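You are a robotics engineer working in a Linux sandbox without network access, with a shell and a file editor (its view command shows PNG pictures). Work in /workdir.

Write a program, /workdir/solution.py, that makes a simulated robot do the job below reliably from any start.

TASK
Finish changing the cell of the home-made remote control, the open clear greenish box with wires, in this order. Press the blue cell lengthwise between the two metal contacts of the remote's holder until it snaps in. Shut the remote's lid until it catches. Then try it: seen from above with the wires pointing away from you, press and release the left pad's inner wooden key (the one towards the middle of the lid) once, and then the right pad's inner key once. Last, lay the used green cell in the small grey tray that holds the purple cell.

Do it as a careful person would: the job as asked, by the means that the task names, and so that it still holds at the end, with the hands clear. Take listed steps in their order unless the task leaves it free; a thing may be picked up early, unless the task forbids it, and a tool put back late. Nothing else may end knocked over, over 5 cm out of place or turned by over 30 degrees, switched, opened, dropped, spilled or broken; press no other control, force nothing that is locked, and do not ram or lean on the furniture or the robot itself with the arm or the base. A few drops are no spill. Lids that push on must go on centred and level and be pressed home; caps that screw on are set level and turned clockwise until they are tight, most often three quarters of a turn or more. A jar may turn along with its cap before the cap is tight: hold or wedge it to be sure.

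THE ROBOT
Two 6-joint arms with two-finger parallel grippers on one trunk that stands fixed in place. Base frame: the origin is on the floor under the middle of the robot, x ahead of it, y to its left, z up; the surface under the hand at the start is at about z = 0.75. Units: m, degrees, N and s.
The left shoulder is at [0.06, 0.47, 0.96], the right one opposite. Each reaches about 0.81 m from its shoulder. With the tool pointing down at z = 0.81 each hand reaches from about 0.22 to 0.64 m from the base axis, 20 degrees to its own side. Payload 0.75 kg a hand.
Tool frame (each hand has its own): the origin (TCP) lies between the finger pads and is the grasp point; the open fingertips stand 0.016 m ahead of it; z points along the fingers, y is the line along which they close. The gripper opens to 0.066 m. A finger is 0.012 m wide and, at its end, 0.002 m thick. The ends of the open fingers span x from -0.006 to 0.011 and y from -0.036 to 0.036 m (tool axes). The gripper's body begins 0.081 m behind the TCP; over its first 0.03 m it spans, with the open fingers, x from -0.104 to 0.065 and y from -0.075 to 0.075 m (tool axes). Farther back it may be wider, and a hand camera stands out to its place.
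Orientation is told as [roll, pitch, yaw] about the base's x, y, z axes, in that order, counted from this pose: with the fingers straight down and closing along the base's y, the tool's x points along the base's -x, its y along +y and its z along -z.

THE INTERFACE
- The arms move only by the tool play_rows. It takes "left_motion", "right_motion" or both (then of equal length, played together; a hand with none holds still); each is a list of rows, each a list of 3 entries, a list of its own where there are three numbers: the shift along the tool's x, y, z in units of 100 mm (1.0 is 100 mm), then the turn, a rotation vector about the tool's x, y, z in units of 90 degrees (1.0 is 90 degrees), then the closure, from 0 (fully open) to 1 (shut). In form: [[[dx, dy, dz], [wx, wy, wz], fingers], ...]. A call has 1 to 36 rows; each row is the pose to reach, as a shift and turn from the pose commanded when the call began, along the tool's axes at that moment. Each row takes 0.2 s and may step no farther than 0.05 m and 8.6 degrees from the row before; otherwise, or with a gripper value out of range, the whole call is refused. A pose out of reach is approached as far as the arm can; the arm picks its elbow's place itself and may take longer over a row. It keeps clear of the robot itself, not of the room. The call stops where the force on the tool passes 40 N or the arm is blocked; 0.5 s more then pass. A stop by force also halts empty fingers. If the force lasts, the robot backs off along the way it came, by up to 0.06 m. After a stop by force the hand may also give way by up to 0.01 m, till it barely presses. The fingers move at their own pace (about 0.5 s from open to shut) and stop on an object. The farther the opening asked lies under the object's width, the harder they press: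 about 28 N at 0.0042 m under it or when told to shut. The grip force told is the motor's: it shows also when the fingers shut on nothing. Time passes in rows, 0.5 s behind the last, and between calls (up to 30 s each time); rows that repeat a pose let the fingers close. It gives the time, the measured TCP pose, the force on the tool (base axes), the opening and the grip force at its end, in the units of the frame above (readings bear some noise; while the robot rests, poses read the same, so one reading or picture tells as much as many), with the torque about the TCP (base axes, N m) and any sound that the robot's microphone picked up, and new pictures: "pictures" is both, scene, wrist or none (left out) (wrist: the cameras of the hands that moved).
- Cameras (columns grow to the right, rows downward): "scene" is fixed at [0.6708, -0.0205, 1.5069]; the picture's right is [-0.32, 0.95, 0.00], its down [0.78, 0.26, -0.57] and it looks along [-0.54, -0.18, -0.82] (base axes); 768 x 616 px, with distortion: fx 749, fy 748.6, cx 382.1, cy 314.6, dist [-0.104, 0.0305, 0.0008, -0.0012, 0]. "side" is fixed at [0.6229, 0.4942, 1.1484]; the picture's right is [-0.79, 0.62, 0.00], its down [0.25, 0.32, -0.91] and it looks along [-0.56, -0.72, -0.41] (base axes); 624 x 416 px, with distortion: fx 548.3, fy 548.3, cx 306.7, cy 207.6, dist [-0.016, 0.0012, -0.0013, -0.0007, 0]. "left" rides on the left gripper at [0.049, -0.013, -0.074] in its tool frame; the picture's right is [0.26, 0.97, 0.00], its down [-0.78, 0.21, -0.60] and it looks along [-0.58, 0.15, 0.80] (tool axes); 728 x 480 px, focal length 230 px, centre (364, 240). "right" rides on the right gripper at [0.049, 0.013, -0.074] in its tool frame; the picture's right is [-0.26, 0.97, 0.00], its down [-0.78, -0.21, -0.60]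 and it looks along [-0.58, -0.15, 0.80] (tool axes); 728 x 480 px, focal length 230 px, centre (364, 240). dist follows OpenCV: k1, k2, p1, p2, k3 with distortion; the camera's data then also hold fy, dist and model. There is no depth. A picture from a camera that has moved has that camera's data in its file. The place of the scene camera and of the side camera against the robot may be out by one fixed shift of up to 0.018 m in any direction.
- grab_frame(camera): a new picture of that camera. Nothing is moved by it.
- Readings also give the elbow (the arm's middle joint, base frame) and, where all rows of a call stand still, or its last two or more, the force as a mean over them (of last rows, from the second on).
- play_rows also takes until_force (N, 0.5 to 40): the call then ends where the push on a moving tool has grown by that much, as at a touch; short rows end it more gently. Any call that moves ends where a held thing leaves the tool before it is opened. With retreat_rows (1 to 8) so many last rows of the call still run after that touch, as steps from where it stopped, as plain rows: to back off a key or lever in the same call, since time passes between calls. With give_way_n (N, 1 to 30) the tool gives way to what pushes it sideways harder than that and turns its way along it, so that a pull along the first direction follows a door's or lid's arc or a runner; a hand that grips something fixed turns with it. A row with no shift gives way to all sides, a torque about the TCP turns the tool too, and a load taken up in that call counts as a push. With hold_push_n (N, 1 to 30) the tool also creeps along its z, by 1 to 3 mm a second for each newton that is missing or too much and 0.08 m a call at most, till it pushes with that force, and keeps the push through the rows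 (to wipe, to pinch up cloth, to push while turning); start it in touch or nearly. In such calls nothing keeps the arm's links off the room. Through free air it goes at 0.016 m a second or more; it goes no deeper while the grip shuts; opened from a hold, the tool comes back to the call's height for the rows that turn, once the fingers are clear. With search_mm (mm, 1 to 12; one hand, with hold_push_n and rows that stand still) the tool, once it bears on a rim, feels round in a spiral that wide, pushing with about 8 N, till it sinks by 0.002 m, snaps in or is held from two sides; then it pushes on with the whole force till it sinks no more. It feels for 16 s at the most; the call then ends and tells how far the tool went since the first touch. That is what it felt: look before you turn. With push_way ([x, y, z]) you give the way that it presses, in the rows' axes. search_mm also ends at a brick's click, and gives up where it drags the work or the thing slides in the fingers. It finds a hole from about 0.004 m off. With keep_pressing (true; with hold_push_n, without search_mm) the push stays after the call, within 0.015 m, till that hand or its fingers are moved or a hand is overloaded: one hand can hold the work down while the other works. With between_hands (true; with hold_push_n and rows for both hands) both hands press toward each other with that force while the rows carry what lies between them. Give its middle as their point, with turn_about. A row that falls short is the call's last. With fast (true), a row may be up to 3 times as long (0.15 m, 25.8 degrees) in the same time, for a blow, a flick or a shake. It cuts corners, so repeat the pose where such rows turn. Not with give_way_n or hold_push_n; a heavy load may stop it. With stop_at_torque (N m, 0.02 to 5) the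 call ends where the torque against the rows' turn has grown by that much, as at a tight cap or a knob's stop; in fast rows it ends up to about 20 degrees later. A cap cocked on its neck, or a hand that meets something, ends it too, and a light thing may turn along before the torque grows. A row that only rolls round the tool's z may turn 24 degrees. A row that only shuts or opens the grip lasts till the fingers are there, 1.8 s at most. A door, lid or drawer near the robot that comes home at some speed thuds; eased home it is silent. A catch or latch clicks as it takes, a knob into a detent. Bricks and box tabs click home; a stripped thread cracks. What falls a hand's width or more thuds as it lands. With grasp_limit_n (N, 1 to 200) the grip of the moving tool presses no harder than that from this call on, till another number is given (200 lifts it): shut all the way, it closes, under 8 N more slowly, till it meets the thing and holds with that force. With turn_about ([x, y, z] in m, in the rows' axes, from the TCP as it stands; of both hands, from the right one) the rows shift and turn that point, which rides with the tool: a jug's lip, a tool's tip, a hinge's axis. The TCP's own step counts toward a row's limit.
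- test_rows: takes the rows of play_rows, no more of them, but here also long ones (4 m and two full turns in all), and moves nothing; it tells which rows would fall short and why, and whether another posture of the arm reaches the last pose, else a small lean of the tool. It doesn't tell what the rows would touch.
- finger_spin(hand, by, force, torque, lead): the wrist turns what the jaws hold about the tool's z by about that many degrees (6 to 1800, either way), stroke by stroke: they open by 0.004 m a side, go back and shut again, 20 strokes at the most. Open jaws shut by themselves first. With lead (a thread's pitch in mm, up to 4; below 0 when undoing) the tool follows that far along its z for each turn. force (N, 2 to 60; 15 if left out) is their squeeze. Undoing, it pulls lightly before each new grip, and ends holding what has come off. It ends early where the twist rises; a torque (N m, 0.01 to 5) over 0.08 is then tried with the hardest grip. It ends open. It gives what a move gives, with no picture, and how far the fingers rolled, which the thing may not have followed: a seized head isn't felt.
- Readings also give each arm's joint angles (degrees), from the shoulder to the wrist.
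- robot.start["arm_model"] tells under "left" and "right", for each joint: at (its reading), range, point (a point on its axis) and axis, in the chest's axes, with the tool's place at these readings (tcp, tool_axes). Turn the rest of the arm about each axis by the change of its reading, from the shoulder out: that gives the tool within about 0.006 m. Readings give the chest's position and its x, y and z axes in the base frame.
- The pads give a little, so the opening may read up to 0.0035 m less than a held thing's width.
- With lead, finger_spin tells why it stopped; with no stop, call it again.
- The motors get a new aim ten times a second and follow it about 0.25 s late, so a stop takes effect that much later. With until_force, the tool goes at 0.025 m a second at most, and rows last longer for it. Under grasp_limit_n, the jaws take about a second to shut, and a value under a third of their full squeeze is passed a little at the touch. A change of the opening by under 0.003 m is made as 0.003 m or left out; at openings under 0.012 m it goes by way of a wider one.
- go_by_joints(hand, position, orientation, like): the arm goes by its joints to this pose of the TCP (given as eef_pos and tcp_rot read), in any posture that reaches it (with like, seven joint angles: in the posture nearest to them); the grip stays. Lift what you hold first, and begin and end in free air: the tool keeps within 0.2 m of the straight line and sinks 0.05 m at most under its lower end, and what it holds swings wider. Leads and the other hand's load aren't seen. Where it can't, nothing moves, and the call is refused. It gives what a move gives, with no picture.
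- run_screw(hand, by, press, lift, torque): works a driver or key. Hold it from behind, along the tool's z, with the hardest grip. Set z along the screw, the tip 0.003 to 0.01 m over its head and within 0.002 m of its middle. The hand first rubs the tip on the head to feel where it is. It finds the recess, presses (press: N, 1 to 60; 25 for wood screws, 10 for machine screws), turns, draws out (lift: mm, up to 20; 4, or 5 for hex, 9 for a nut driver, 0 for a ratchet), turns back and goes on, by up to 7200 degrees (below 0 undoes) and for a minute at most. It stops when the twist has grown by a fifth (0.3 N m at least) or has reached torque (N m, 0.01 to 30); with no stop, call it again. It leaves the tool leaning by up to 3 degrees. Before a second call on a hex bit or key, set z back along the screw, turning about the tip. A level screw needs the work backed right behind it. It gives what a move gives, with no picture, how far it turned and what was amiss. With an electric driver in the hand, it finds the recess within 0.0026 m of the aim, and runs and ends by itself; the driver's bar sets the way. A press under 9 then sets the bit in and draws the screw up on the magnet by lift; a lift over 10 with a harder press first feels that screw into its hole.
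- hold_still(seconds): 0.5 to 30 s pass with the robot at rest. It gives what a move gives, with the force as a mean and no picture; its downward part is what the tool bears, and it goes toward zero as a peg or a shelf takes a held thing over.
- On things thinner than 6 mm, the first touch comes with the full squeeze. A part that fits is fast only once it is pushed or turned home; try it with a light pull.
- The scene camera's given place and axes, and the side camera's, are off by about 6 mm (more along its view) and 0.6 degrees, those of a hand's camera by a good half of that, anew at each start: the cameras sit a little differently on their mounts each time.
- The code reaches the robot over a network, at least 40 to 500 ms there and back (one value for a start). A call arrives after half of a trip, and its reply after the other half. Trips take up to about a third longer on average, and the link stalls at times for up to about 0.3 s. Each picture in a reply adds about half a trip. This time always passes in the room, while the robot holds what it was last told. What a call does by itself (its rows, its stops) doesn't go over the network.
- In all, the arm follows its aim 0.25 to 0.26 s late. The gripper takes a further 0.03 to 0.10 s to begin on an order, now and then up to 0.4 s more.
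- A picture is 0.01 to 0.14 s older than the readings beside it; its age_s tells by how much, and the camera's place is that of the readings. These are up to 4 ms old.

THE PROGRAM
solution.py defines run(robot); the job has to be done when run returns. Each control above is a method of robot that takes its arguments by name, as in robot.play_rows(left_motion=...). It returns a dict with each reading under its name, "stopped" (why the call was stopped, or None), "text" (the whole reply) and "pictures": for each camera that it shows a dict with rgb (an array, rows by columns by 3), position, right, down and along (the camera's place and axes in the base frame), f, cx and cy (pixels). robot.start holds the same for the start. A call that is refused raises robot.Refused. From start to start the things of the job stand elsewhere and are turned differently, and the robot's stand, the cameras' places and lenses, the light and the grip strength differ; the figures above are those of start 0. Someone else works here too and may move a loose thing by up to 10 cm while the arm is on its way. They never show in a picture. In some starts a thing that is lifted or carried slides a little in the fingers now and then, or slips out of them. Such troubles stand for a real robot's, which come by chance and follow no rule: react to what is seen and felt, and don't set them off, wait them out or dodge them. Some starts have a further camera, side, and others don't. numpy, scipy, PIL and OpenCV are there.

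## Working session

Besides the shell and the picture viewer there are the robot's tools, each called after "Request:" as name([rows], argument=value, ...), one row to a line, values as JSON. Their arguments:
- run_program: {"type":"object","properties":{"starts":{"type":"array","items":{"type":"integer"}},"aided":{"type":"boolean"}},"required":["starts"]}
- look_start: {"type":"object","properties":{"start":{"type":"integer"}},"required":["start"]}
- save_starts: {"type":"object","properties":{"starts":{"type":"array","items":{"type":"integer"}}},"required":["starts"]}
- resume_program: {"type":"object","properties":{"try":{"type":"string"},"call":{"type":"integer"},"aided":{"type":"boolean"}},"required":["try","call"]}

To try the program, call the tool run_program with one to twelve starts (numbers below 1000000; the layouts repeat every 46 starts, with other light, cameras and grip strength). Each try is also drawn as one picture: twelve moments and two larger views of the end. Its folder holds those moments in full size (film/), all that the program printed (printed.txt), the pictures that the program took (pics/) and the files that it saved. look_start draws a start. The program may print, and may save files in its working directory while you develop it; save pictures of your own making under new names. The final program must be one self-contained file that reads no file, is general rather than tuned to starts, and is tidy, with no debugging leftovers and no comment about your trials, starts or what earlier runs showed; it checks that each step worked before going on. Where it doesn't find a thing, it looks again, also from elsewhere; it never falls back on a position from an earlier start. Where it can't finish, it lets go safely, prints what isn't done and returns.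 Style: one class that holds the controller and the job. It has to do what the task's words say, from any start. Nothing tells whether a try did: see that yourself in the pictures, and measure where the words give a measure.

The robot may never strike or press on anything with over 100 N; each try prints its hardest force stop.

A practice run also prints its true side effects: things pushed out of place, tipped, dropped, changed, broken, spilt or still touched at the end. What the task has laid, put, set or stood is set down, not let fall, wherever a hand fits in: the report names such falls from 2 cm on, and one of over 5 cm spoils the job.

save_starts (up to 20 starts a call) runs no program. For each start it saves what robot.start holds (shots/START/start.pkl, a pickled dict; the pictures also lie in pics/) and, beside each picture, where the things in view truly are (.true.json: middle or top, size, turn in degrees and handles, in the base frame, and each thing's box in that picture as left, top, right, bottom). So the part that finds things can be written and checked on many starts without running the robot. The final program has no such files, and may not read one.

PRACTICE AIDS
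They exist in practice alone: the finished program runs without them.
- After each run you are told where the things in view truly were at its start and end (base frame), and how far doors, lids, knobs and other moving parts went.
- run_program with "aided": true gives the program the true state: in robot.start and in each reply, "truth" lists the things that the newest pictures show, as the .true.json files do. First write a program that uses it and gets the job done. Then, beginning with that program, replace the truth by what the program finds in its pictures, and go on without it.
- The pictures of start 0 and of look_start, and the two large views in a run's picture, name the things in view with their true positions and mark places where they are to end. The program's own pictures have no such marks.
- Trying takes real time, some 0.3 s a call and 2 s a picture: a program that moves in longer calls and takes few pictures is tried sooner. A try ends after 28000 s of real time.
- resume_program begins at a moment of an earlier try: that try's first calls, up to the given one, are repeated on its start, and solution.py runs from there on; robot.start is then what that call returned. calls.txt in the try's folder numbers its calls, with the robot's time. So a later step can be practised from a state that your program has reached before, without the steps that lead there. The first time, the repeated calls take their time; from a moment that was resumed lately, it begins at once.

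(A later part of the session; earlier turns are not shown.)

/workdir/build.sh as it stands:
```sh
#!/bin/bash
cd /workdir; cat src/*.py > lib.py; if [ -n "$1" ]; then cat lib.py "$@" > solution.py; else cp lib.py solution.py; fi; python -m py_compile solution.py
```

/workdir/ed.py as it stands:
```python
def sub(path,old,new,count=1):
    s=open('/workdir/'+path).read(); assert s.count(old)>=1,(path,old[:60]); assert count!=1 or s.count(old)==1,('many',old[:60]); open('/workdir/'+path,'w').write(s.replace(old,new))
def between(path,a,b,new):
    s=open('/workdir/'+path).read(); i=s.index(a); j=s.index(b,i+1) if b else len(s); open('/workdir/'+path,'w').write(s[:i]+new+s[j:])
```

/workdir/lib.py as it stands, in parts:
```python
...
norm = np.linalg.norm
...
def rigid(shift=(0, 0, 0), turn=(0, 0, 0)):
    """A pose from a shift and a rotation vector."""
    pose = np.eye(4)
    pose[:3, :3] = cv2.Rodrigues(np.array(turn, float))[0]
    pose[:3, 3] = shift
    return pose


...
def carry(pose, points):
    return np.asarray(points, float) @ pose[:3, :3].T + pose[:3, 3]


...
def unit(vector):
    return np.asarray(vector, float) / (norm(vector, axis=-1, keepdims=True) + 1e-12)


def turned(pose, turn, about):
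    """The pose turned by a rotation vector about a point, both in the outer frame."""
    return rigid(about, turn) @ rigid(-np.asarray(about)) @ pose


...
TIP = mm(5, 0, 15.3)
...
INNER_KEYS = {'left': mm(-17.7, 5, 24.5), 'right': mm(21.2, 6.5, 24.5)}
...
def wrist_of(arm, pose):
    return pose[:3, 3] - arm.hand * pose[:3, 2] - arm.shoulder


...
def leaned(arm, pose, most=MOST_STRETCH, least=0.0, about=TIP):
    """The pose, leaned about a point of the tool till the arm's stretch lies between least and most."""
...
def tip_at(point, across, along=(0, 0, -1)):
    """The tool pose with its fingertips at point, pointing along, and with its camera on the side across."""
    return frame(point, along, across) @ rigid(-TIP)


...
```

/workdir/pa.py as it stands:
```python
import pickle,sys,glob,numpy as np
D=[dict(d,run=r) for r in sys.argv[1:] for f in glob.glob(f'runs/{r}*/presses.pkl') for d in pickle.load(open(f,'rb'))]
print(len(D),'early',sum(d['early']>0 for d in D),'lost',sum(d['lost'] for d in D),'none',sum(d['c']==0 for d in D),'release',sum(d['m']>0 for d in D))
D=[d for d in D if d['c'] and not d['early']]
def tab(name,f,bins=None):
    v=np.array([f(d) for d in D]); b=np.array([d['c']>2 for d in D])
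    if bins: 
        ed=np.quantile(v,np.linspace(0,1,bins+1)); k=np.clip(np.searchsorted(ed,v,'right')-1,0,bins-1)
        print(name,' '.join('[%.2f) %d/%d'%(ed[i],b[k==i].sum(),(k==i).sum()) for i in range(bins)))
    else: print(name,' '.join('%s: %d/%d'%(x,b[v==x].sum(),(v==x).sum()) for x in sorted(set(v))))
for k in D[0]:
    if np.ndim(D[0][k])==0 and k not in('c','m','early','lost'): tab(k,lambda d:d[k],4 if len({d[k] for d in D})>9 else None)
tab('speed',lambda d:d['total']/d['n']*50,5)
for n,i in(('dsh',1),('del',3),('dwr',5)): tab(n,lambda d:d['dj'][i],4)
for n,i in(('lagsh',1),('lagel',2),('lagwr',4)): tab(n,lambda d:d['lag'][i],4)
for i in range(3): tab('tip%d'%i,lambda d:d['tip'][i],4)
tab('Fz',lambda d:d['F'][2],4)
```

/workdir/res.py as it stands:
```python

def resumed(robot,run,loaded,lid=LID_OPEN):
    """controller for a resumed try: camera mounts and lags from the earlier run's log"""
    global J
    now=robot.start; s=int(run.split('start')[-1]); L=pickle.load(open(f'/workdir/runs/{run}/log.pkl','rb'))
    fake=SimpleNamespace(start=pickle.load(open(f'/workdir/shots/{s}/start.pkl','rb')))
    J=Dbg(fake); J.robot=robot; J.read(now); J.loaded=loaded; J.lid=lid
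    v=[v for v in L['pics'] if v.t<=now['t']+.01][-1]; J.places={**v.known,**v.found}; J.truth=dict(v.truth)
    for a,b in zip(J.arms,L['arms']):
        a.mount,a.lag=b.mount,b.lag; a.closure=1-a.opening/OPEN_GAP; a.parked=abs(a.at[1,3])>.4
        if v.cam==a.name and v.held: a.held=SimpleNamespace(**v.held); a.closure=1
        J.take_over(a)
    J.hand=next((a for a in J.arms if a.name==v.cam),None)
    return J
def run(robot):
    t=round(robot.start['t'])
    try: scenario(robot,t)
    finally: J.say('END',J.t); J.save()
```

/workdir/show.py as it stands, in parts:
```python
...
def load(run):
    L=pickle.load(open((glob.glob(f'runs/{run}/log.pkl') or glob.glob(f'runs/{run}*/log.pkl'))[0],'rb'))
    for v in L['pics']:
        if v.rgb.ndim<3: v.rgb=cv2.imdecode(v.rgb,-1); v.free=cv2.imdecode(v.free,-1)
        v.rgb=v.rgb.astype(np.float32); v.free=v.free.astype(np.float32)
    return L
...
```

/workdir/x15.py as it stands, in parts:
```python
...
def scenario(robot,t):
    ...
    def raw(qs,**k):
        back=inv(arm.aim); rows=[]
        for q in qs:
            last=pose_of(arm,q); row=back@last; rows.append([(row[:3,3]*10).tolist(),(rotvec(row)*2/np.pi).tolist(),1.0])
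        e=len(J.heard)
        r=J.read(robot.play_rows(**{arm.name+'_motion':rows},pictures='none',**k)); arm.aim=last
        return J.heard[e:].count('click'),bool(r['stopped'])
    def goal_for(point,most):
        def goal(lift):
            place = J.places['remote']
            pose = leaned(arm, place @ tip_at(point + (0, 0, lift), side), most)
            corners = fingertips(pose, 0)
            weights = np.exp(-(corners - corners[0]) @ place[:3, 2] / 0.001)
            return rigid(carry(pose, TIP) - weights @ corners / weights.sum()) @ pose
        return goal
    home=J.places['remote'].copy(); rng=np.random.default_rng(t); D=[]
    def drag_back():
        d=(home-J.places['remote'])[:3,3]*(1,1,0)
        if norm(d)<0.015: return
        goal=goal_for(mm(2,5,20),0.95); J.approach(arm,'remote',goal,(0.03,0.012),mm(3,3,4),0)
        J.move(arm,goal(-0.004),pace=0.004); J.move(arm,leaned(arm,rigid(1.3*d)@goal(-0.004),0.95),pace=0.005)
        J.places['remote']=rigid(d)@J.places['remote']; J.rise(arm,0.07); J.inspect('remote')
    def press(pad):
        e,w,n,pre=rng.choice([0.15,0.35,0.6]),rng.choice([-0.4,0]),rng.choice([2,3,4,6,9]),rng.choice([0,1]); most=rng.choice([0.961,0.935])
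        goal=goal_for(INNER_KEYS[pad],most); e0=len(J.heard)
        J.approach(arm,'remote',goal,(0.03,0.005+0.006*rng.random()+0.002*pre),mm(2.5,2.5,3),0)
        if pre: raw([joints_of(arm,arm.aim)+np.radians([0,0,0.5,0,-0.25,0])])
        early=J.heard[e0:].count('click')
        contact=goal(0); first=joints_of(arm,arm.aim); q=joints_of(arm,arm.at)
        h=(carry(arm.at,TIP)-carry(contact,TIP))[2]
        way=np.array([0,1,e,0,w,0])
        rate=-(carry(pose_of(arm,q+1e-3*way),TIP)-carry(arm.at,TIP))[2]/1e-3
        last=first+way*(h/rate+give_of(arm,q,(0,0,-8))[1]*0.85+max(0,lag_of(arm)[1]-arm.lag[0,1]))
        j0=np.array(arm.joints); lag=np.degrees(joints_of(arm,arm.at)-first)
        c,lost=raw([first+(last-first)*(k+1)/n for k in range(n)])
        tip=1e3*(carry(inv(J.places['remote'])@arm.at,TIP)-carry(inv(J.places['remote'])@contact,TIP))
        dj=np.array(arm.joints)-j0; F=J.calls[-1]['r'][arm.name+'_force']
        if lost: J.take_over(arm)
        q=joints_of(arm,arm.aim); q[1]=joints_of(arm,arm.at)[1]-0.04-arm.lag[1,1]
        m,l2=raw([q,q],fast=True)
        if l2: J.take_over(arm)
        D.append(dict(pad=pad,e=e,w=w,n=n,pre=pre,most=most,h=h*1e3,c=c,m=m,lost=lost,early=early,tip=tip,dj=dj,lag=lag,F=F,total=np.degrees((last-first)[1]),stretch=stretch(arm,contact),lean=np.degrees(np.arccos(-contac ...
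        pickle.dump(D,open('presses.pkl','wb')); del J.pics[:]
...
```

Request:
resume_program(try="028_start32", call=107, aided=true)

```text
start 32: the program ran to its end; ended at 1258 s after 1168 calls; force stops 1, the hardest at 40 N; side effects: none; picture: runs/037_start32/film.png
truly, at the start (base frame, m): remote control middle [0.435, -0.034, 0.76], turned -126.0 degrees; remote control lid middle [0.386, 0.003, 0.792], turned to 120.2 degrees (shut 0.0, open 125.0); left pad inner key middle [0.39, 0.021, 0.795], slid to -0.0 (shut 0.0, open 0.002); right pad inner key middle [0.366, -0.011, 0.797], slid to -0.0 (shut 0.0, open 0.002); lithium cell middle [0.29, 0.106, 0.757], turned -118.0 degrees; cell tray top [0.39, 0.15, 0.753], turned -90.0 degrees; near gear motor flag middle [0.398, -0.128, 0.755], turned to 0.0 degrees (shut 0.0, open 360.0); lithium cell middle [0.35, -0.12, 0.757], turned -90.0 degrees; lithium cell middle [0.414, 0.15, 0.761], turned -89.0 degrees; near gear motor middle [0.42, -0.135, 0.755], turned 75.0 degrees; left pad forward key middle [0.392, 0.036, 0.808], slid to -0.0 (shut 0.0, open 0.002); cell tray middle [0.39, 0.15, 0.757], turned -90.0 degrees; near small motor middle [0.428, -0.116, 0.758], turned 57.0 degrees; near small motor flag middle [0.424, -0.113, 0.758], turned to 0.0 degrees (shut 0.0, open 360.0); left pad outer key middle [0.406, 0.044, 0.797], slid to -0.0 (shut 0.0, open 0.002); right pad outer key middle [0.351, -0.031, 0.796], slid to -0.0 (shut 0.0, open 0.002)
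truly, at the end (base frame, m): remote control middle [0.44, -0.038, 0.76], turned -126.0 degrees; remote control lid middle [0.439, -0.036, 0.77], turned to -0.0 degrees (shut 0.0, open 125.0); left pad inner key middle [0.454, -0.026, 0.775], slid to -0.0 (shut 0.0, open 0.002); right pad inner key middle [0.432, -0.06, 0.775], slid to -0.0 (shut 0.0, open 0.002); lithium cell middle [0.29, 0.106, 0.757], turned -118.0 degrees; cell tray top [0.39, 0.15, 0.753], turned -90.0 degrees; right pad reverse key middle [0.414, -0.061, 0.775], slid to -0.0 (shut 0.0, open 0.002); right pad forward key middle [0.436, -0.078, 0.775], slid to -0.0 (shut 0.0, open 0.002); right pad outer key middle [0.417, -0.08, 0.775], slid to -0.0 (shut 0.0, open 0.002); lithium cell middle [0.422, -0.025, 0.759], turned -126.0 degrees; left pad forward key middle [0.474, -0.023, 0.775], slid to -0.0 (shut 0.0, open 0.002); left pad reverse key middle [0.452, -0.007, 0.775], slid to -0.0 (shut 0.0, open 0.002); left pad outer key middle [0.472, -0.004, 0.775], slid to -0.0 (shut 0.0, open 0.002); near small motor flag middle [0.424, -0.113, 0.758], turned to 3035621.0 degrees (shut 0.0, open 360.0); near small motor middle [0.428, -0.116, 0.758], turned 57.0 degrees; far gear motor flag middle [0.485, -0.107, 0.755], turned to -0.0 degrees (shut 0.0, open 360.0)
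truly, parts that move: remote control lid turns from 0 (shut) to 125 (open) degrees: 120.2 at the start, -0 to 120.2 on the way, -0 at the end; left pad inner key slides from 0 (shut) to 2 (open) mm: -0 at the start, -0 to 1.5 on the way, -0 at the end; right pad inner key slides from 0 (shut) to 2 (open) mm: -0 at the start, -0 to 1.5 on the way, -0 at the end; near gear motor flag turns from 0 (shut) to 360 (open) degrees: 0 at the start, 0 to 0 on the way, 0 at the end; left pad forward key slides from 0 (shut) to 2 (open) mm: -0 at the start, -0 to -0 on the way, -0 at the end; near small motor flag turns from 0 (shut) to 360 (open) degrees: 0 at the start, 0 to 3.03562e+06 on the way, 3.03562e+06 at the end; left pad outer key slides from 0 (shut) to 2 (open) mm: -0 at the start, -0 to -0 on the way, -0 at the end; right pad outer key slides from 0 (shut) to 2 (open) mm: -0 at the start, -0 to -0 on the way, -0 at the end
```

Request:
resume_program(try="028_start8", call=187, aided=true)

```text
start 8: the program ran to its end; ended at 1943 s after 1240 calls; force stops 1, the hardest at 40 N; side effects: none; picture: runs/038_start8/film.png
truly, at the start (base frame, m): remote control middle [0.373, -0.103, 0.76], turned -18.0 degrees; remote control lid middle [0.354, -0.161, 0.792], turned to 120.2 degrees (shut 0.0, open 125.0); left pad inner key middle [0.334, -0.163, 0.795], slid to -0.0 (shut 0.0, open 0.002); right pad inner key middle [0.373, -0.176, 0.797], slid to -0.0 (shut 0.0, open 0.002); lithium cell middle [0.28, -0.049, 0.757], turned -52.0 degrees; cell tray top [0.34, 0.05, 0.753], turned -90.0 degrees; right pad forward key middle [0.383, -0.187, 0.809], slid to -0.0 (shut 0.0, open 0.002); spare motor middle [0.385, -0.46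, 0.758], turned -30.0 degrees; right pad outer key middle [0.396, -0.184, 0.796], slid to -0.0 (shut 0.0, open 0.002); lithium cell middle [0.364, 0.05, 0.761], turned -89.0 degrees; left pad forward key middle [0.319, -0.166, 0.808], slid to -0.0 (shut 0.0, open 0.002); cell tray middle [0.34, 0.05, 0.757], turned -90.0 degrees; right pad reverse key middle [0.386, -0.174, 0.785], slid to -0.0 (shut 0.0, open 0.002); solder coil middle [0.44, -0.49, 0.754], turned -90.0 degrees; lithium cell middle [0.3, -0.22, 0.757], turned -90.0 degrees; far small motor middle [0.414, -0.02, 0.758], turned 160.0 degrees
truly, at the end (base frame, m): remote control middle [0.366, -0.087, 0.76], turned -24.0 degrees; remote control lid middle [0.364, -0.088, 0.77], turned to -0.0 degrees (shut 0.0, open 125.0); left pad inner key middle [0.351, -0.075, 0.775], slid to -0.0 (shut 0.0, open 0.002); right pad inner key middle [0.389, -0.09, 0.775], slid to -0.0 (shut 0.0, open 0.002); lithium cell middle [0.28, -0.049, 0.757], turned -52.0 degrees; cell tray top [0.34, 0.05, 0.753], turned -90.0 degrees; right pad forward key middle [0.406, -0.083, 0.775], slid to -0.0 (shut 0.0, open 0.002); right pad reverse key middle [0.394, -0.107, 0.775], slid to -0.0 (shut 0.0, open 0.002); right pad outer key middle [0.411, -0.1, 0.775], slid to -0.0 (shut 0.0, open 0.002); lithium cell middle [0.357, -0.107, 0.759], turned -23.0 degrees; left pad forward key middle [0.344, -0.057, 0.775], slid to -0.0 (shut 0.0, open 0.002); left pad reverse key middle [0.333, -0.081, 0.775], slid to -0.0 (shut 0.0, open 0.002); left pad outer key middle [0.326, -0.063, 0.775], slid to -0.0 (shut 0.0, open 0.002); near small motor flag middle [0.455, -0.086, 0.758], turned to 3582335.0 degrees (shut 0.0, open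 360.0); near small motor middle [0.458, -0.082, 0.758], turned 151.0 degrees; near gear motor flag middle [0.472, -0.111, 0.755], turned to 0.0 degrees (shut 0.0, open 360.0)
truly, parts that move: remote control lid turns from 0 (shut) to 125 (open) degrees: 120.2 at the start, -0 to 120.2 on the way, -0 at the end; left pad inner key slides from 0 (shut) to 2 (open) mm: -0 at the start, -0 to 1.5 on the way, -0 at the end; right pad inner key slides from 0 (shut) to 2 (open) mm: -0 at the start, -0 to 1.5 on the way, -0 at the end; right pad forward key slides from 0 (shut) to 2 (open) mm: -0 at the start, -0 to -0 on the way, -0 at the end; right pad outer key slides from 0 (shut) to 2 (open) mm: -0 at the start, -0 to -0 on the way, -0 at the end; left pad forward key slides from 0 (shut) to 2 (open) mm: -0 at the start, -0 to -0 on the way, -0 at the end; right pad reverse key slides from 0 (shut) to 2 (open) mm: -0 at the start, -0 to -0 on the way, -0 at the end; left pad reverse key slides from 0 (shut) to 2 (open) mm: -0 at the start, -0 to -0 on the way, -0 at the end
```

```bash
cd /workdir; grep -h "ERR" runs/03[78]_*/log.txt | cut -c1-160 | sort | uniq -c; python3 pa.py 037 038
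```

```text
320 early 0 lost 2 none 0 release 25
pad left: 64/160 right: 60/160
e 0.15: 43/117 0.35: 41/103 0.6: 40/100
w -0.4: 62/174 0.0: 62/146
n 2: 39/72 3: 24/70 4: 27/70 6: 17/48 9: 17/60
pre 0: 71/167 1: 53/153
most 0.935: 57/167 0.961: 67/153
h [3.26) 33/80 [7.02) 29/80 [8.62) 26/80 [10.23) 36/80
total [1.26) 31/80 [1.56) 27/80 [1.72) 32/80 [1.85) 34/80
stretch [0.81) 25/80 [0.83) 36/80 [0.88) 32/80 [0.94) 31/80
lean [0.53) 32/80 [0.74) 29/80 [0.99) 32/80 [1.58) 31/80
run 037: 63/160 038: 61/160
speed [7.04) 17/64 [12.30) 25/64 [20.04) 22/64 [25.26) 25/64 [36.15) 35/64
dsh [0.10) 26/70 [0.70) 27/75 [0.90) 34/92 [1.10) 37/83
del [-1.10) 30/76 [-0.10) 30/59 [0.00) 36/102 [0.10) 28/83
dwr [-1.10) 28/78 [-0.50) 22/64 [-0.30) 29/85 [-0.10) 45/93
lagsh [-0.13) 27/80 [0.15) 34/80 [0.28) 29/80 [0.39) 34/80
lagel [-0.30) 35/80 [0.39) 26/80 [0.64) 27/80 [0.91) 36/80
lagwr [-0.70) 32/80 [-0.19) 27/80 [-0.03) 29/80 [0.12) 36/80
tip0 [-3.98) 31/80 [-0.05) 28/80 [0.93) 34/80 [1.69) 31/80
tip1 [-5.81) 30/80 [-2.22) 27/80 [-1.02) 29/80 [-0.18) 38/80
tip2 [-0.55) 28/80 [0.02) 33/80 [0.33) 27/80 [0.57) 36/80
Fz [0.10) 37/79 [10.20) 24/78 [11.30) 31/82 [12.70) 32/81
```

```bash
cd /workdir; python3 - <<'E'
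import pickle,glob,numpy as np,collections
for r in('037','038'):
    D=pickle.load(open(glob.glob(f'runs/{r}*/presses.pkl')[0],'rb'))
    print(sorted(collections.Counter((d['c'],d['m']) for d in D).items()))
    print(''.join(str(d['c']) for d in D))
    for d in D:
        if d['m']: print('  ',d['c'],d['m'],d['e'],d['w'],d['n'],d['pre'],np.round(d['tip'],1),d['F'][2],end=';')
    print()
E
for s in 33 37 23 19; do grep "push\|ONE" runs/028_start$s/log.txt | tail -38 | sed -n '1,2p;37,38p' | paste -sd' ' | cut -c1-200; done
```

```text
[((2, 0), 90), ((2, 1), 2), ((2, 2), 5), ((3, 0), 1), ((4, 0), 58), ((4, 2), 4)]
2222322422244222242442424242244444424222222222224442244224242242244222222244222424244222424222224422422244442224444222222444222242242244242444242224422222442422
   4 2 0.6 0.0 2 1 [ 2.  -1.3  0.6] 13.4;   2 2 0.35 0.0 9 1 [ 1.6 -1.7  0.4] 10.4;   4 2 0.6 0.0 2 0 [2.5 0.  0.3] 14.8;   2 2 0.15 -0.4 4 0 [-0.  -0.   0.4] 10.0;   4 2 0.6 0.0 6 1 [ 3.6 -1.8  0.5] 12.6;   4 2 0.35 0.0 4 0 [1.4 1.  0.6] 11.9;   2 2 0.35 0.0 9 1 [ 1.8 -0.9  0.6] 14.7;   2 1 0.35 0.0 3 1 [ 1.1 -0.9  0.5] 12.0;   2 2 0.6 0.0 3 1 [ 2.8 -0.   0.7] 10.3;   2 1 0.15 -0.4 4 0 [ 0.4 -0.9  0.4] 11.5;   2 2 0.6 0.0 3 0 [ 2.4 -0.7  0.8] 11.3;
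[((2, 0), 90), ((2, 1), 2), ((2, 2), 7), ((3, 0), 2), ((4, 0), 54), ((4, 2), 5)]
4242224442424222224224442442423222222222444242444424424224242222424244422222422423424242242224222442222224222222242424222422222244224422222422224444224224222244
   2 1 0.35 0.0 3 1 [ 1.  -3.7 -0.2] 11.5;   4 2 0.6 0.0 2 1 [ 1.  -0.9  0.2] 11.8;   2 2 0.15 0.0 9 0 [ 1.3 -2.3 -0.1] 7.7;   2 1 0.6 -0.4 3 1 [-0.7 -2.7  0.1] 14.6;   2 2 0.15 -0.4 9 0 [ 3.  -1.4 -0.4] 10.0;   4 2 0.6 -0.4 6 1 [ 2.5 -2.2 -0.1] 15.0;   4 2 0.35 0.0 2 1 [ 1.6 -2.4 -0.3] 12.7;   4 2 0.6 0.0 3 0 [-1.2 -3.6  0.1] 11.3;   2 2 0.6 0.0 2 0 [ 1.3 -1.1 -0.5] 12.1;   2 2 0.6 -0.4 3 1 [ 1.1 -3.6 -0. ] 13.7;   2 2 0.6 -0.4 3 1 [ 0.5 -3.7  0.2] 13.8;   2 2 0.6 0.0 3 1 [ 0.9 -3.6 -0. ] 13.5;   4 2 0.6 -0.4 2 1 [ 1.4 -1.5 -0.4] 18.8;   2 2 0.6 0.0 9 1 [ 0.1 -5.4  0.1] 10.3;
   push 12 'snap' lean 3    push 10 'click' lean 13 ONE (20, (1, 1)) 2 h 21.3 str 0.962 ONE (20, (1, 1)) 2 h 20.0 str 0.962
   push 12 'snap' lean 1    push 10 'click' lean 12 ONE (20, (1, 1)) 2F h 19.2 str 0.962 ONE (20, (1, 1)) 2 h 19.9 str 0.962
   push 12 'snap' lean 3    push 10 'click' lean 18 ONE (20, (1, 1)) 2 h 21.0 str 0.966 ONE (20, (1, 1)) 2 h 19.3 str 0.965
   push 12 'snap' lean 1    push 10 'click' lean 13 ONE (20, (1, 1)) 2 h 21.7 str 0.961 ONE (20, (1, 1)) 2 h 17.4 str 0.964
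```

```bash
cd /workdir; python3 - <<'E'
from ed import *
import shutil; shutil.copy('x15.py','x16.py')
sub('x16.py',"def goal_for(point,most):","def goal_for(point,most,tilt=(0,0,0)):")
sub('x16.py',"pose = leaned(arm, place @ tip_at(point + (0, 0, lift), side), most)","pose = leaned(arm, place @ tip_at(point + (0, 0, lift), side) @ rigid(TIP,tilt) @ rigid(-TIP), most)")
sub('x16.py',"e,w,n,pre=rng.choice([0.15,0.35,0.6]),rng.choice([-0.4,0]),rng.choice([2,3,4,6,9]),rng.choice([0,1]); most=rng.choice([0.961,0.935])","e,w,n,pre,most=0.35,-0.3,rng.choice([4,9]),0,0.955; a=np.radians(rng.choice([8,16,26])); phi=rng.integers(8)*np.pi/4")
sub('x16.py',"goal=goal_for(INNER_KEYS[pad],most);","goal=goal_for(INNER_KEYS[pad],most,(a*np.cos(phi),a*np.sin(phi),0));")
sub('x16.py',"D.append(dict(","down=-np.degrees(contact[2,:2]); out=np.degrees(contact[:3,2]@unit(wrist_of(arm,contact)*(1,1,0)))\n        D.append(dict(tx=down[0],ty=down[1],ax=abs(down[0]),ay=abs(down[1]),least=abs(down).min(),out=out,")
E
./build.sh dbg.py res.py x16.py
```

```text
(no output)
```

Request:
resume_program(try="028_start8", call=187, aided=true)

```text
start 8: the program ran to its end; ended at 2008 s after 1159 calls; force stops 0; side effects: none; picture: runs/039_start8/film.png
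truly, at the start (base frame, m): remote control middle [0.373, -0.103, 0.76], turned -18.0 degrees; remote control lid middle [0.354, -0.161, 0.792], turned to 120.2 degrees (shut 0.0, open 125.0); left pad inner key middle [0.334, -0.163, 0.795], slid to -0.0 (shut 0.0, open 0.002); right pad inner key middle [0.373, -0.176, 0.797], slid to -0.0 (shut 0.0, open 0.002); lithium cell middle [0.28, -0.049, 0.757], turned -52.0 degrees; cell tray top [0.34, 0.05, 0.753], turned -90.0 degrees; right pad forward key middle [0.383, -0.187, 0.809], slid to -0.0 (shut 0.0, open 0.002); spare motor middle [0.385, -0.46, 0.758], turned -30.0 degrees; right pad outer key middle [0.396, -0.184, 0.796], slid to -0.0 (shut 0.0, open 0.002); lithium cell middle [0.364, 0.05, 0.761], turned -89.0 degrees; left pad forward key middle [0.319, -0.166, 0.808], slid to -0.0 (shut 0.0, open 0.002); cell tray middle [0.34, 0.05, 0.757], turned -90.0 degrees; right pad reverse key middle [0.386, -0.174, 0.785], slid to -0.0 (shut 0.0, open 0.002); solder coil middle [0.44, -0.49, 0.754], turned -90.0 degrees; lithium cell middle [0.3, -0.22, 0.757], turned -90.0 degrees; far small motor middle [0.414, -0.02, 0.758], turned 160.0 degrees
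truly, at the end (base frame, m): remote control middle [0.375, -0.072, 0.76], turned -25.0 degrees; remote control lid middle [0.374, -0.073, 0.77], turned to -0.0 degrees (shut 0.0, open 125.0); left pad inner key middle [0.361, -0.059, 0.775], slid to -0.0 (shut 0.0, open 0.002); right pad inner key middle [0.398, -0.075, 0.775], slid to -0.0 (shut 0.0, open 0.002); lithium cell middle [0.28, -0.049, 0.757], turned -52.0 degrees; cell tray top [0.34, 0.05, 0.753], turned -90.0 degrees; right pad forward key middle [0.416, -0.068, 0.775], slid to -0.0 (shut 0.0, open 0.002); right pad reverse key middle [0.403, -0.092, 0.775], slid to -0.0 (shut 0.0, open 0.002); right pad outer key middle [0.421, -0.086, 0.775], slid to -0.0 (shut 0.0, open 0.002); left pad forward key middle [0.355, -0.041, 0.775], slid to -0.0 (shut 0.0, open 0.002); lithium cell middle [0.366, -0.091, 0.759], turned -24.0 degrees; left pad reverse key middle [0.343, -0.065, 0.775], slid to -0.0 (shut 0.0, open 0.002); left pad outer key middle [0.336, -0.046, 0.775], slid to -0.0 (shut 0.0, open 0.002); near small motor flag middle [0.457, -0.089, 0.758], turned to 4158706.1 degrees (shut 0.0, open 360.0); near small motor middle [0.459, -0.084, 0.758], turned 154.0 degrees; near gear motor middle [0.476, -0.089, 0.755], turned 171.0 degrees
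truly, parts that move: remote control lid turns from 0 (shut) to 125 (open) degrees: 120.2 at the start, -0 to 120.2 on the way, -0 at the end; left pad inner key slides from 0 (shut) to 2 (open) mm: -0 at the start, -0 to 1.5 on the way, -0 at the end; right pad inner key slides from 0 (shut) to 2 (open) mm: -0 at the start, -0 to 1.5 on the way, -0 at the end; right pad forward key slides from 0 (shut) to 2 (open) mm: -0 at the start, -0 to -0 on the way, -0 at the end; right pad outer key slides from 0 (shut) to 2 (open) mm: -0 at the start, -0 to -0 on the way, -0 at the end; left pad forward key slides from 0 (shut) to 2 (open) mm: -0 at the start, -0 to -0 on the way, -0 at the end; right pad reverse key slides from 0 (shut) to 2 (open) mm: -0 at the start, -0 to -0 on the way, -0 at the end; left pad reverse key slides from 0 (shut) to 2 (open) mm: -0 at the start, -0 to -0 on the way, -0 at the end
```

```bash
cd /workdir; grep -h "ERR" runs/039_*/log.txt | cut -c1-160 | sort | uniq -c; python3 pa.py 039 | grep -v "^[ew] \|^pre\|^most\|^run\|^lag\|^d[sew]"
```

```text
160 early 0 lost 0 none 0 release 0
tx [-24.75) 6/40 [-7.24) 4/40 [0.90) 10/40 [8.79) 2/40
ty [-23.95) 2/40 [-4.60) 5/40 [1.07) 6/40 [11.43) 9/40
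ax [0.42) 6/40 [2.01) 8/40 [8.77) 3/40 [15.03) 5/40
ay [0.01) 6/40 [1.16) 6/40 [9.60) 6/40 [15.66) 4/40
least [0.01) 3/40 [0.78) 9/40 [1.93) 7/40 [9.85) 3/40
out [-20.96) 9/40 [-14.00) 4/40 [-4.64) 7/40 [3.48) 2/40
pad left: 12/80 right: 10/80
n 4: 9/75 9: 13/85
h [3.66) 3/40 [6.29) 5/40 [7.82) 7/40 [9.62) 7/40
total [1.23) 3/40 [1.44) 4/40 [1.61) 7/40 [1.75) 8/40
stretch [0.68) 1/40 [0.82) 8/40 [0.88) 4/40 [0.92) 9/40
lean [6.47) 5/40 [8.87) 6/40 [15.66) 7/40 [21.38) 4/40
speed [6.88) 3/32 [8.50) 7/32 [9.77) 3/32 [17.27) 2/32 [20.45) 7/32
tip0 [-2.81) 4/40 [-0.18) 7/40 [0.81) 8/40 [1.68) 3/40
tip1 [-3.74) 6/40 [-1.98) 3/40 [-1.36) 9/40 [-0.74) 4/40
tip2 [-0.77) 6/40 [-0.08) 3/40 [0.16) 8/40 [0.36) 5/40
Fz [7.70) 3/35 [9.70) 3/42 [10.80) 11/43 [11.83) 5/40
```

```bash
cd /workdir; python3 - <<'E'
import pickle,glob,numpy as np,collections
D=pickle.load(open(glob.glob(f'runs/039*/presses.pkl')[0],'rb'))
T=collections.defaultdict(list)
for d in D: T[(int(round(np.degrees(np.arctan2(d['ty'],d['tx']))/45))%8*45,int(round(d['lean']/8.5)))].append(d['c'])
for a in range(0,360,45): print(a,*['%-14s'%''.join(map(str,T[a,k])) for k in (1,2,3)])
for d in D:
    if d['c']>2: print(d['pad'],d['c'],d['n'],'t %.0f %.0f out %.0f h %.1f'%(d['tx'],d['ty'],d['out'],d['h']),np.round(d['tip'],1),np.round(d['dj'][[1,3,5]],1),np.round(d['lag'][[1,2,4]],1),d['F'])
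E
grep -n "def fingertips" -A8 src/*.py | head -30; grep -n "^TIP" src/*.py
```

```text
0 222422222      22222242       2222222       
45 224442222224   22222222       2222          
90 422222         2224224424222222422 242222        
135 22222          2222222422422  422           
180 2422           222222242      42224         
225 22222          22222          2222          
270 2222           2224           2222222       
315 2224           2222           22222         
right 4 9 t -25 1 out -12 h 5.0 [-0.3 -1.1  0.2] [ 0.7 -0.4  0. ] [ 0.2  1.1 -0.1] [-13.2, -12.2, 11.8]
left 4 9 t 2 22 out -21 h 7.8 [-1.9 -1.1 -0.3] [ 0.6  0.5 -0.7] [ 0.5  0.5 -0.1] [5.0, 5.0, 11.7]
left 4 9 t 1 9 out -8 h 8.7 [ 0.8 -2.5  0.1] [ 1.  -0.1 -0.4] [-0.  1. -0.] [-4.6, -4.1, 11.7]
left 4 4 t 7 6 out -5 h 7.5 [ 0.3 -1.3  0.3] [ 0.8 -0.1 -0.5] [0.2 0.9 0.1] [-8.2, -11.7, 9.5]
left 4 9 t 1 16 out -15 h 6.5 [ 1.1 -1.6  0.2] [ 0.3  0.8 -0.6] [0.6 0.1 0.1] [-11.0, -15.6, 11.2]
left 4 4 t 9 0 out 1 h 12.0 [ 0.9 -1.   0.5] [ 1.4 -0.1 -0.6] [0.3 0.5 0.1] [-0.8, -2.2, 10.2]
left 4 9 t 7 6 out -5 h 8.5 [ 0.9 -1.1  0.6] [ 1.1 -0.4 -0.2] [ 0.   1.  -0.1] [-1.9, -0.6, 13.1]
left 4 4 t 1 16 out -15 h 10.1 [ 2.  -0.9  0.2] [ 1.1  0.  -0.5] [ 0.1  0.9 -0.1] [-3.1, -3.7, 11.1]
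right 4 4 t 6 5 out -3 h 5.3 [-2.7 -2.1  0.3] [ 0.6 -0.2  0.1] [ 0.   1.2 -0.4] [-6.8, -9.4, 12.6]
right 4 9 t 3 18 out -17 h 8.2 [ 1.  -0.7 -0.3] [ 0.9 -0.1 -0.6] [ 0.1  1.  -0.1] [10.7, 14.6, 12.5]
left 4 9 t -7 1 out -3 h 6.4 [ 0.3 -0.4  0.7] [ 0.8 -0.2 -0.1] [ 0.2  1.  -0.1] [-6.9, -7.8, 11.6]
right 4 9 t -15 12 out -17 h 4.2 [1.5 0.6 0.2] [ 0.3  0.2 -0.4] [ 0.4  0.6 -0. ] [11.5, 12.0, 10.7]
right 4 4 t 1 15 out -14 h 11.6 [ 0.1 -2.2 -0. ] [ 1.1  0.3 -0.6] [ 0.1  0.7 -0.1] [-2.0, -0.9, 10.8]
left 4 4 t -16 15 out -19 h 10.4 [ 3.5 -3.  -0.3] [ 0.6  0.8 -1.2] [0.2 0.7 0.3] [-12.6, -13.5, 7.7]
right 4 4 t -25 1 out -12 h 7.5 [-0.1 -0.4  0.4] [ 0.7  0.3 -0.5] [0.5 0.4 0.1] [-13.7, -9.9, 9.6]
left 4 4 t 1 -14 out 14 h 8.0 [ 0.4 -1.  -0.1] [ 1.  -0.1 -0.3] [0.2 0.7 0.1] [-1.5, -5.5, 11.8]
right 4 4 t -15 12 out -17 h 9.9 [ 1.3 -3.2  0.6] [ 1.1 -0.1 -0.4] [-0.   1.1  0.1] [-17.9, -20.0, 12.1]
right 4 9 t -15 1 out -6 h 11.3 [ 0.6 -1.8  0.3] [ 1.2  0.  -0.8] [-0.   1.   0.1] [9.0, 7.4, 11.0]
right 4 9 t 6 -5 out 7 h 7.9 [-2.8 -0.8 -0.2] [ 0.6  0.5 -0.7] [0.6 0.2 0.3] [3.1, 2.7, 11.7]
right 4 9 t 3 17 out -15 h 7.5 [ 1.5 -1.4 -0.5] [ 0.6  0.4 -0.8] [ 0.2  1.  -0.2] [17.6, 24.4, 12.7]
left 4 9 t 17 -0 out 2 h 8.7 [ 1.3 -1.4 -0.1] [ 1.  -0.1 -0.6] [-0.1  1.2 -0.1] [-1.2, 1.1, 11.2]
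left 4 9 t 7 6 out -5 h 9.8 [ 2.2 -2.1  0.3] [ 1.1 -0.1 -0.4] [0.1 0.9 0. ] [-1.7, -1.0, 10.3]
src/50_plan.py:55:def fingertips(pose, gap):
src/50_plan.py-56-    return carry(pose, np.vstack([finger_points(FINGER_HULLS[0][:4], gap, side) for side in (1, -1)]))
src/50_plan.py-57-
src/50_plan.py-58-
src/50_plan.py-59-def over_rails(hand, gap):
src/50_plan.py-60-    """How far a hand (remote's frame) may still sink before its fingers meet the holder's rails."""
src/50_plan.py-61-    return fingertips(hand, gap)[:, 2].min() - TIP_FLOOR
src/50_plan.py-62-
src/50_plan.py-63-
src/25_fingers.py:3:TIP = mm(5, 0, 15.3)
src/38_models.py:23:TIP_FLOOR, LAID_HEIGHT, DIP = 0.0118, 0.0152, np.radians(13)
```

```bash
cd /workdir; python3 - <<'E'
from ed import *
import shutil; shutil.copy('x16.py','x17.py')
sub('x17.py',"pose = leaned(arm, place @ tip_at(point + (0, 0, lift), side) @ rigid(TIP,tilt) @ rigid(-TIP), most)",
"""pose = place @ tip_at(point + (0, 0, lift), side); o=unit(wrist_of(arm,pose)*(1,1,0))
            pose = leaned(arm, turned(pose, tilt[0]*(rigid(turn=(0,0,tilt[1]))[:3,:3]@np.cross(o,(0,0,1))), carry(pose,TIP)), most)""")
sub('x17.py',"e,w,n,pre,most=0.35,-0.3,rng.choice([4,9]),0,0.955; a=np.radians(rng.choice([8,16,26])); phi=rng.integers(8)*np.pi/4","e,w,n,pre,most=0.35,rng.choice([-0.3,0.1]),rng.choice([4,9]),rng.choice([0,1]),0.955; a=np.radians(rng.choice([14,22,30])); phi=np.radians(rng.choice([-50,0,50]))")
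sub('x17.py',"(a*np.cos(phi),a*np.sin(phi),0)","(a,phi)")
sub('x17.py',"        if pre: raw(","        if D and 'moved' not in D[-1]: D[-1]['moved']=1e3*norm((J.places['remote']-D[-1]['place'])[:2,3])\n        if pre: raw(")
sub('x17.py',"D.append(dict(","D.append(dict(place=J.places['remote'],phi=round(np.degrees(phi)),a=round(np.degrees(a)),")
sub('pa.py',"if d['c'] and not d['early']]","if d['c'] and not d['early']]\nfor d in D: d.setdefault('moved',0)")
E
./build.sh dbg.py res.py x17.py
```

```text
(no output)
```

Request:
resume_program(try="028_start8", call=187, aided=true)

```text
start 8: the program ran to its end; ended at 2079 s after 1211 calls; force stops 0; side effects: none; picture: runs/040_start8/film.png
truly, at the start (base frame, m): remote control middle [0.373, -0.103, 0.76], turned -18.0 degrees; remote control lid middle [0.354, -0.161, 0.792], turned to 120.2 degrees (shut 0.0, open 125.0); left pad inner key middle [0.334, -0.163, 0.795], slid to -0.0 (shut 0.0, open 0.002); right pad inner key middle [0.373, -0.176, 0.797], slid to -0.0 (shut 0.0, open 0.002); lithium cell middle [0.28, -0.049, 0.757], turned -52.0 degrees; cell tray top [0.34, 0.05, 0.753], turned -90.0 degrees; right pad forward key middle [0.383, -0.187, 0.809], slid to -0.0 (shut 0.0, open 0.002); spare motor middle [0.385, -0.46, 0.758], turned -30.0 degrees; right pad outer key middle [0.396, -0.184, 0.796], slid to -0.0 (shut 0.0, open 0.002); lithium cell middle [0.364, 0.05, 0.761], turned -89.0 degrees; left pad forward key middle [0.319, -0.166, 0.808], slid to -0.0 (shut 0.0, open 0.002); cell tray middle [0.34, 0.05, 0.757], turned -90.0 degrees; right pad reverse key middle [0.386, -0.174, 0.785], slid to -0.0 (shut 0.0, open 0.002); solder coil middle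 [0.44, -0.49, 0.754], turned -90.0 degrees; lithium cell middle [0.3, -0.22, 0.757], turned -90.0 degrees; far small motor middle [0.414, -0.02, 0.758], turned 160.0 degrees
truly, at the end (base frame, m): remote control middle [0.368, -0.082, 0.76], turned -24.0 degrees; remote control lid middle [0.367, -0.083, 0.77], turned to -0.0 degrees (shut 0.0, open 125.0); left pad inner key middle [0.353, -0.07, 0.775], slid to -0.0 (shut 0.0, open 0.002); right pad inner key middle [0.391, -0.085, 0.775], slid to -0.0 (shut 0.0, open 0.002); lithium cell middle [0.28, -0.049, 0.757], turned -52.0 degrees; cell tray top [0.34, 0.05, 0.753], turned -90.0 degrees; right pad reverse key middle [0.396, -0.103, 0.775], slid to -0.0 (shut 0.0, open 0.002); right pad forward key middle [0.408, -0.078, 0.775], slid to -0.0 (shut 0.0, open 0.002); right pad outer key middle [0.413, -0.096, 0.775], slid to -0.0 (shut 0.0, open 0.002); lithium cell middle [0.359, -0.102, 0.759], turned -23.0 degrees; left pad reverse key middle [0.336, -0.076, 0.775], slid to -0.0 (shut 0.0, open 0.002); left pad forward key middle [0.347, -0.051, 0.775], slid to -0.0 (shut 0.0, open 0.002); left pad outer key middle [0.329, -0.057, 0.775], slid to -0.0 (shut 0.0, open 0.002); near small motor flag middle [0.457, -0.085, 0.758], turned to 3953298.1 degrees (shut 0.0, open 360.0); near small motor middle [0.46, -0.081, 0.758], turned 146.0 degrees; near gear motor flag middle [0.471, -0.11, 0.755], turned to 0.0 degrees (shut 0.0, open 360.0)
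truly, parts that move: remote control lid turns from 0 (shut) to 125 (open) degrees: 120.2 at the start, -0 to 120.2 on the way, -0 at the end; left pad inner key slides from 0 (shut) to 2 (open) mm: -0 at the start, -0 to 1.5 on the way, -0 at the end; right pad inner key slides from 0 (shut) to 2 (open) mm: -0 at the start, -0 to 1.5 on the way, -0 at the end; right pad forward key slides from 0 (shut) to 2 (open) mm: -0 at the start, -0 to -0 on the way, -0 at the end; right pad outer key slides from 0 (shut) to 2 (open) mm: -0 at the start, -0 to -0 on the way, -0 at the end; left pad forward key slides from 0 (shut) to 2 (open) mm: -0 at the start, -0 to -0 on the way, -0 at the end; right pad reverse key slides from 0 (shut) to 2 (open) mm: -0 at the start, -0 to -0 on the way, -0 at the end; left pad reverse key slides from 0 (shut) to 2 (open) mm: -0 at the start, -0 to -0 on the way, -0 at the end
```

Request:
resume_program(try="028_start32", call=107, aided=true)

```text
start 32: the program ran to its end; ended at 1428 s after 1209 calls; force stops 0; side effects: none; picture: runs/041_start32/film.png
truly, at the start (base frame, m): remote control middle [0.435, -0.034, 0.76], turned -126.0 degrees; remote control lid middle [0.386, 0.003, 0.792], turned to 120.2 degrees (shut 0.0, open 125.0); left pad inner key middle [0.39, 0.021, 0.795], slid to -0.0 (shut 0.0, open 0.002); right pad inner key middle [0.366, -0.011, 0.797], slid to -0.0 (shut 0.0, open 0.002); lithium cell middle [0.29, 0.106, 0.757], turned -118.0 degrees; cell tray top [0.39, 0.15, 0.753], turned -90.0 degrees; near gear motor flag middle [0.398, -0.128, 0.755], turned to 0.0 degrees (shut 0.0, open 360.0); lithium cell middle [0.35, -0.12, 0.757], turned -90.0 degrees;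 lithium cell middle [0.414, 0.15, 0.761], turned -89.0 degrees; near gear motor middle [0.42, -0.135, 0.755], turned 75.0 degrees; left pad forward key middle [0.392, 0.036, 0.808], slid to -0.0 (shut 0.0, open 0.002); cell tray middle [0.39, 0.15, 0.757], turned -90.0 degrees; near small motor middle [0.428, -0.116, 0.758], turned 57.0 degrees; near small motor flag middle [0.424, -0.113, 0.758], turned to 0.0 degrees (shut 0.0, open 360.0); left pad outer key middle [0.406, 0.044, 0.797], slid to -0.0 (shut 0.0, open 0.002); right pad outer key middle [0.351, -0.031, 0.796], slid to -0.0 (shut 0.0, open 0.002)
truly, at the end (base frame, m): remote control middle [0.429, -0.051, 0.76], turned -125.0 degrees; remote control lid middle [0.428, -0.049, 0.77], turned to -0.0 degrees (shut 0.0, open 125.0); left pad inner key middle [0.444, -0.038, 0.775], slid to -0.0 (shut 0.0, open 0.002); right pad inner key middle [0.422, -0.073, 0.775], slid to -0.0 (shut 0.0, open 0.002); lithium cell middle [0.29, 0.106, 0.757], turned -118.0 degrees; cell tray top [0.39, 0.15, 0.753], turned -90.0 degrees; right pad reverse key middle [0.404, -0.075, 0.775], slid to -0.0 (shut 0.0, open 0.002); right pad forward key middle [0.426, -0.091, 0.775], slid to -0.0 (shut 0.0, open 0.002); right pad outer key middle [0.408, -0.093, 0.775], slid to -0.0 (shut 0.0, open 0.002); left pad forward key middle [0.463, -0.035, 0.775], slid to -0.0 (shut 0.0, open 0.002); lithium cell middle [0.411, -0.038, 0.759], turned -125.0 degrees; left pad reverse key middle [0.441, -0.02, 0.775], slid to -0.0 (shut 0.0, open 0.002); left pad outer key middle [0.461, -0.016, 0.775], slid to -0.0 (shut 0.0, open 0.002); near small motor flag middle [0.42, -0.119, 0.758], turned to 3447159.3 degrees (shut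 0.0, open 360.0); near small motor middle [0.425, -0.121, 0.758], turned 64.0 degrees; near gear motor flag middle [0.397, -0.13, 0.755], turned to 0.0 degrees (shut 0.0, open 360.0)
truly, parts that move: remote control lid turns from 0 (shut) to 125 (open) degrees: 120.2 at the start, -0 to 120.2 on the way, -0 at the end; left pad inner key slides from 0 (shut) to 2 (open) mm: -0 at the start, -0 to 1.5 on the way, -0 at the end; right pad inner key slides from 0 (shut) to 2 (open) mm: -0 at the start, -0 to 1.5 on the way, -0 at the end; near gear motor flag turns from 0 (shut) to 360 (open) degrees: 0 at the start, 0 to 0 on the way, 0 at the end; left pad forward key slides from 0 (shut) to 2 (open) mm: -0 at the start, -0 to -0 on the way, -0 at the end; near small motor flag turns from 0 (shut) to 360 (open) degrees: 0 at the start, 0 to 3.44716e+06 on the way, 3.44716e+06 at the end; left pad outer key slides from 0 (shut) to 2 (open) mm: -0 at the start, -0 to -0 on the way, -0 at the end; right pad outer key slides from 0 (shut) to 2 (open) mm: -0 at the start, -0 to -0 on the way, -0 at the end
```

```bash
cd /workdir; grep -h "ERR" runs/04[01]_*/log.txt | cut -c1-160 | sort | uniq -c; python3 pa.py 040 041 | grep -v "^[e] \|^most"
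```

```text
320 early 0 lost 0 none 0 release 0
phi -50: 11/107 0: 12/101 50: 10/112
a 14: 11/117 22: 9/94 30: 13/109
tx [-16.34) 7/80 [5.38) 5/80 [11.91) 10/80 [16.39) 11/80
ty [-26.66) 8/80 [-15.32) 4/80 [-9.65) 12/80 [1.58) 9/80
ax [3.69) 4/80 [8.75) 10/80 [13.54) 8/80 [16.39) 11/80
ay [0.57) 12/80 [9.29) 6/80 [11.56) 6/80 [19.45) 9/80
least [0.57) 9/80 [5.38) 8/80 [9.18) 7/80 [12.83) 9/80
out [6.82) 7/80 [10.38) 6/80 [13.02) 9/80 [14.64) 11/80
pad left: 21/160 right: 12/160
w -0.3: 8/163 0.1: 25/157
n 4: 11/174 9: 22/146
pre 0: 19/172 1: 14/148
h [3.98) 5/80 [7.13) 12/80 [8.73) 9/80 [10.25) 7/80
total [1.20) 6/80 [1.57) 9/80 [1.71) 11/80 [1.85) 7/80
stretch [0.65) 7/80 [0.75) 9/80 [0.79) 10/80 [0.85) 7/80
lean [12.03) 8/80 [13.85) 6/80 [21.70) 8/80 [28.55) 11/80
moved [0.00) 5/80 [1.07) 10/80 [1.90) 9/80 [3.29) 9/80
run 040: 16/160 041: 17/160
speed [7.11) 11/64 [9.20) 9/64 [10.89) 3/64 [19.85) 8/64 [22.49) 2/64
dsh [0.40) 5/70 [0.80) 9/77 [1.00) 10/80 [1.10) 9/93
del [-0.60) 8/78 [-0.10) 6/46 [0.00) 10/99 [0.20) 9/97
dwr [-1.40) 5/73 [-0.50) 3/80 [-0.30) 10/82 [0.00) 15/85
lagsh [-0.22) 5/80 [0.19) 10/80 [0.32) 9/80 [0.41) 9/80
lagel [-0.16) 8/80 [0.34) 5/80 [0.54) 13/80 [0.80) 7/80
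lagwr [-0.54) 7/80 [-0.12) 6/80 [0.02) 12/80 [0.17) 8/80
tip0 [-2.99) 9/80 [-0.23) 5/80 [0.72) 8/80 [1.54) 11/80
tip1 [-5.49) 9/80 [-2.44) 6/80 [-1.08) 10/80 [-0.22) 8/80
tip2 [-0.84) 12/80 [-0.11) 5/80 [0.14) 10/80 [0.38) 6/80
Fz [6.20) 4/76 [9.60) 13/84 [10.45) 11/79 [11.40) 5/81
```

```bash
cd /workdir; python3 - <<'E'
import pickle,glob,numpy as np,collections
D=[d for f in glob.glob('runs/04[01]*/presses.pkl') for d in pickle.load(open(f,'rb'))]
T=collections.defaultdict(list)
for d in D: T[(float(d['w']),int(d['n']),int(d['pre']))].append(d['c']>2)
for k in sorted(T): print(k,sum(T[k]),len(T[k]))
T=collections.defaultdict(list)
for d in D: T[(float(d['w']),d['a'])].append(d['c']>2)
for k in sorted(T): print(k,sum(T[k]),len(T[k]))
for d in D:
    if d['c']>2 and d['w']<0: print(d['pad'],d['c'],d['n'],d['pre'],d['a'],d['phi'],'t %.0f %.0f h %.1f'%(d['tx'],d['ty'],d['h']),np.round(d['tip'],1),np.round(d['dj'][[1,3,5]],1),np.round(d['lag'][[1,2,4]],1),d['F'],round(d.get('moved',0),1))
E
```

```text
(-0.3, 4, 0) 2 40
(-0.3, 4, 1) 1 47
(-0.3, 9, 0) 3 34
(-0.3, 9, 1) 2 42
(0.1, 4, 0) 3 49
(0.1, 4, 1) 5 38
(0.1, 9, 0) 11 49
(0.1, 9, 1) 6 21
(-0.3, 14) 3 62
(-0.3, 22) 1 51
(-0.3, 30) 4 50
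(0.1, 14) 8 55
(0.1, 22) 8 43
(0.1, 30) 9 59
right 4 9 1 14 50 t -7 -10 h 10.3 [ 1.7 -2.4 -0.2] [ 0.9  0.5 -0.6] [0.2 0.2 0.1] [1.7, 2.6, 11.7] 4.1
left 4 4 1 30 -50 t 27 -13 h 8.7 [ 0.  -1.5 -0.1] [ 0.9  0.2 -0.5] [0.4 0.1 0.2] [0.4, 1.7, 11.0] 6.9
left 4 9 0 30 -50 t 27 -13 h 9.1 [-0.2 -0.7  0.1] [ 1.1 -0.1 -0.6] [0.5 0.6 0.2] [0.8, 3.1, 10.5] 6.5
right 4 4 0 30 0 t 9 -26 h 8.0 [-1.7 -0.7 -0.1] [ 1.3 -0.1 -1. ] [0.2 0.9 0.2] [2.1, 1.7, 10.8] 1.3
right 4 9 1 30 0 t 9 -26 h 8.3 [-2.1 -1.7 -0.5] [ 1.   0.3 -0.8] [0.2 0.2 0.1] [0.6, 0.8, 11.4] 5.9
right 4 9 0 14 0 t 14 1 h 10.2 [1.  1.4 0.4] [ 1.1  0.  -0.9] [0.4 0.7 0.2] [-0.3, 0.4, 11.1] 1.5
right 4 9 0 14 0 t 14 1 h 7.5 [-0.2  0.7  0.2] [ 1.  -0.4 -0.2] [ 0.3  1.  -0.2] [-4.0, -4.9, 10.4] 1.0
right 4 4 0 22 0 t 21 2 h 8.0 [0.9 1.3 0.3] [ 1.  -0.1 -0.5] [ 0.4  0.6 -0. ] [-9.1, -8.5, 9.0] 1.2
```

```bash
cd /workdir; python3 - <<'E'
from ed import *
import shutil; shutil.copy('x17.py','x18.py')
sub('x18.py',"e,w,n,pre,most=0.35,rng.choice([-0.3,0.1]),rng.choice([4,9]),rng.choice([0,1]),0.955; a=np.radians(rng.choice([14,22,30])); phi=np.radians(rng.choice([-50,0,50]))",
"w,n,pre,most=rng.choice([-0.45,-0.75,-1.05]),rng.choice([2,3,5]),0,0.955; e=rng.choice([0.1,0.45]); a=np.radians(rng.choice([15,24])); phi=np.radians(rng.choice([-25,25]))")
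sub('x18.py',"np.random.default_rng(t)","np.random.default_rng(t+1)")
E
./build.sh dbg.py res.py x18.py
```

```text
(no output)
```

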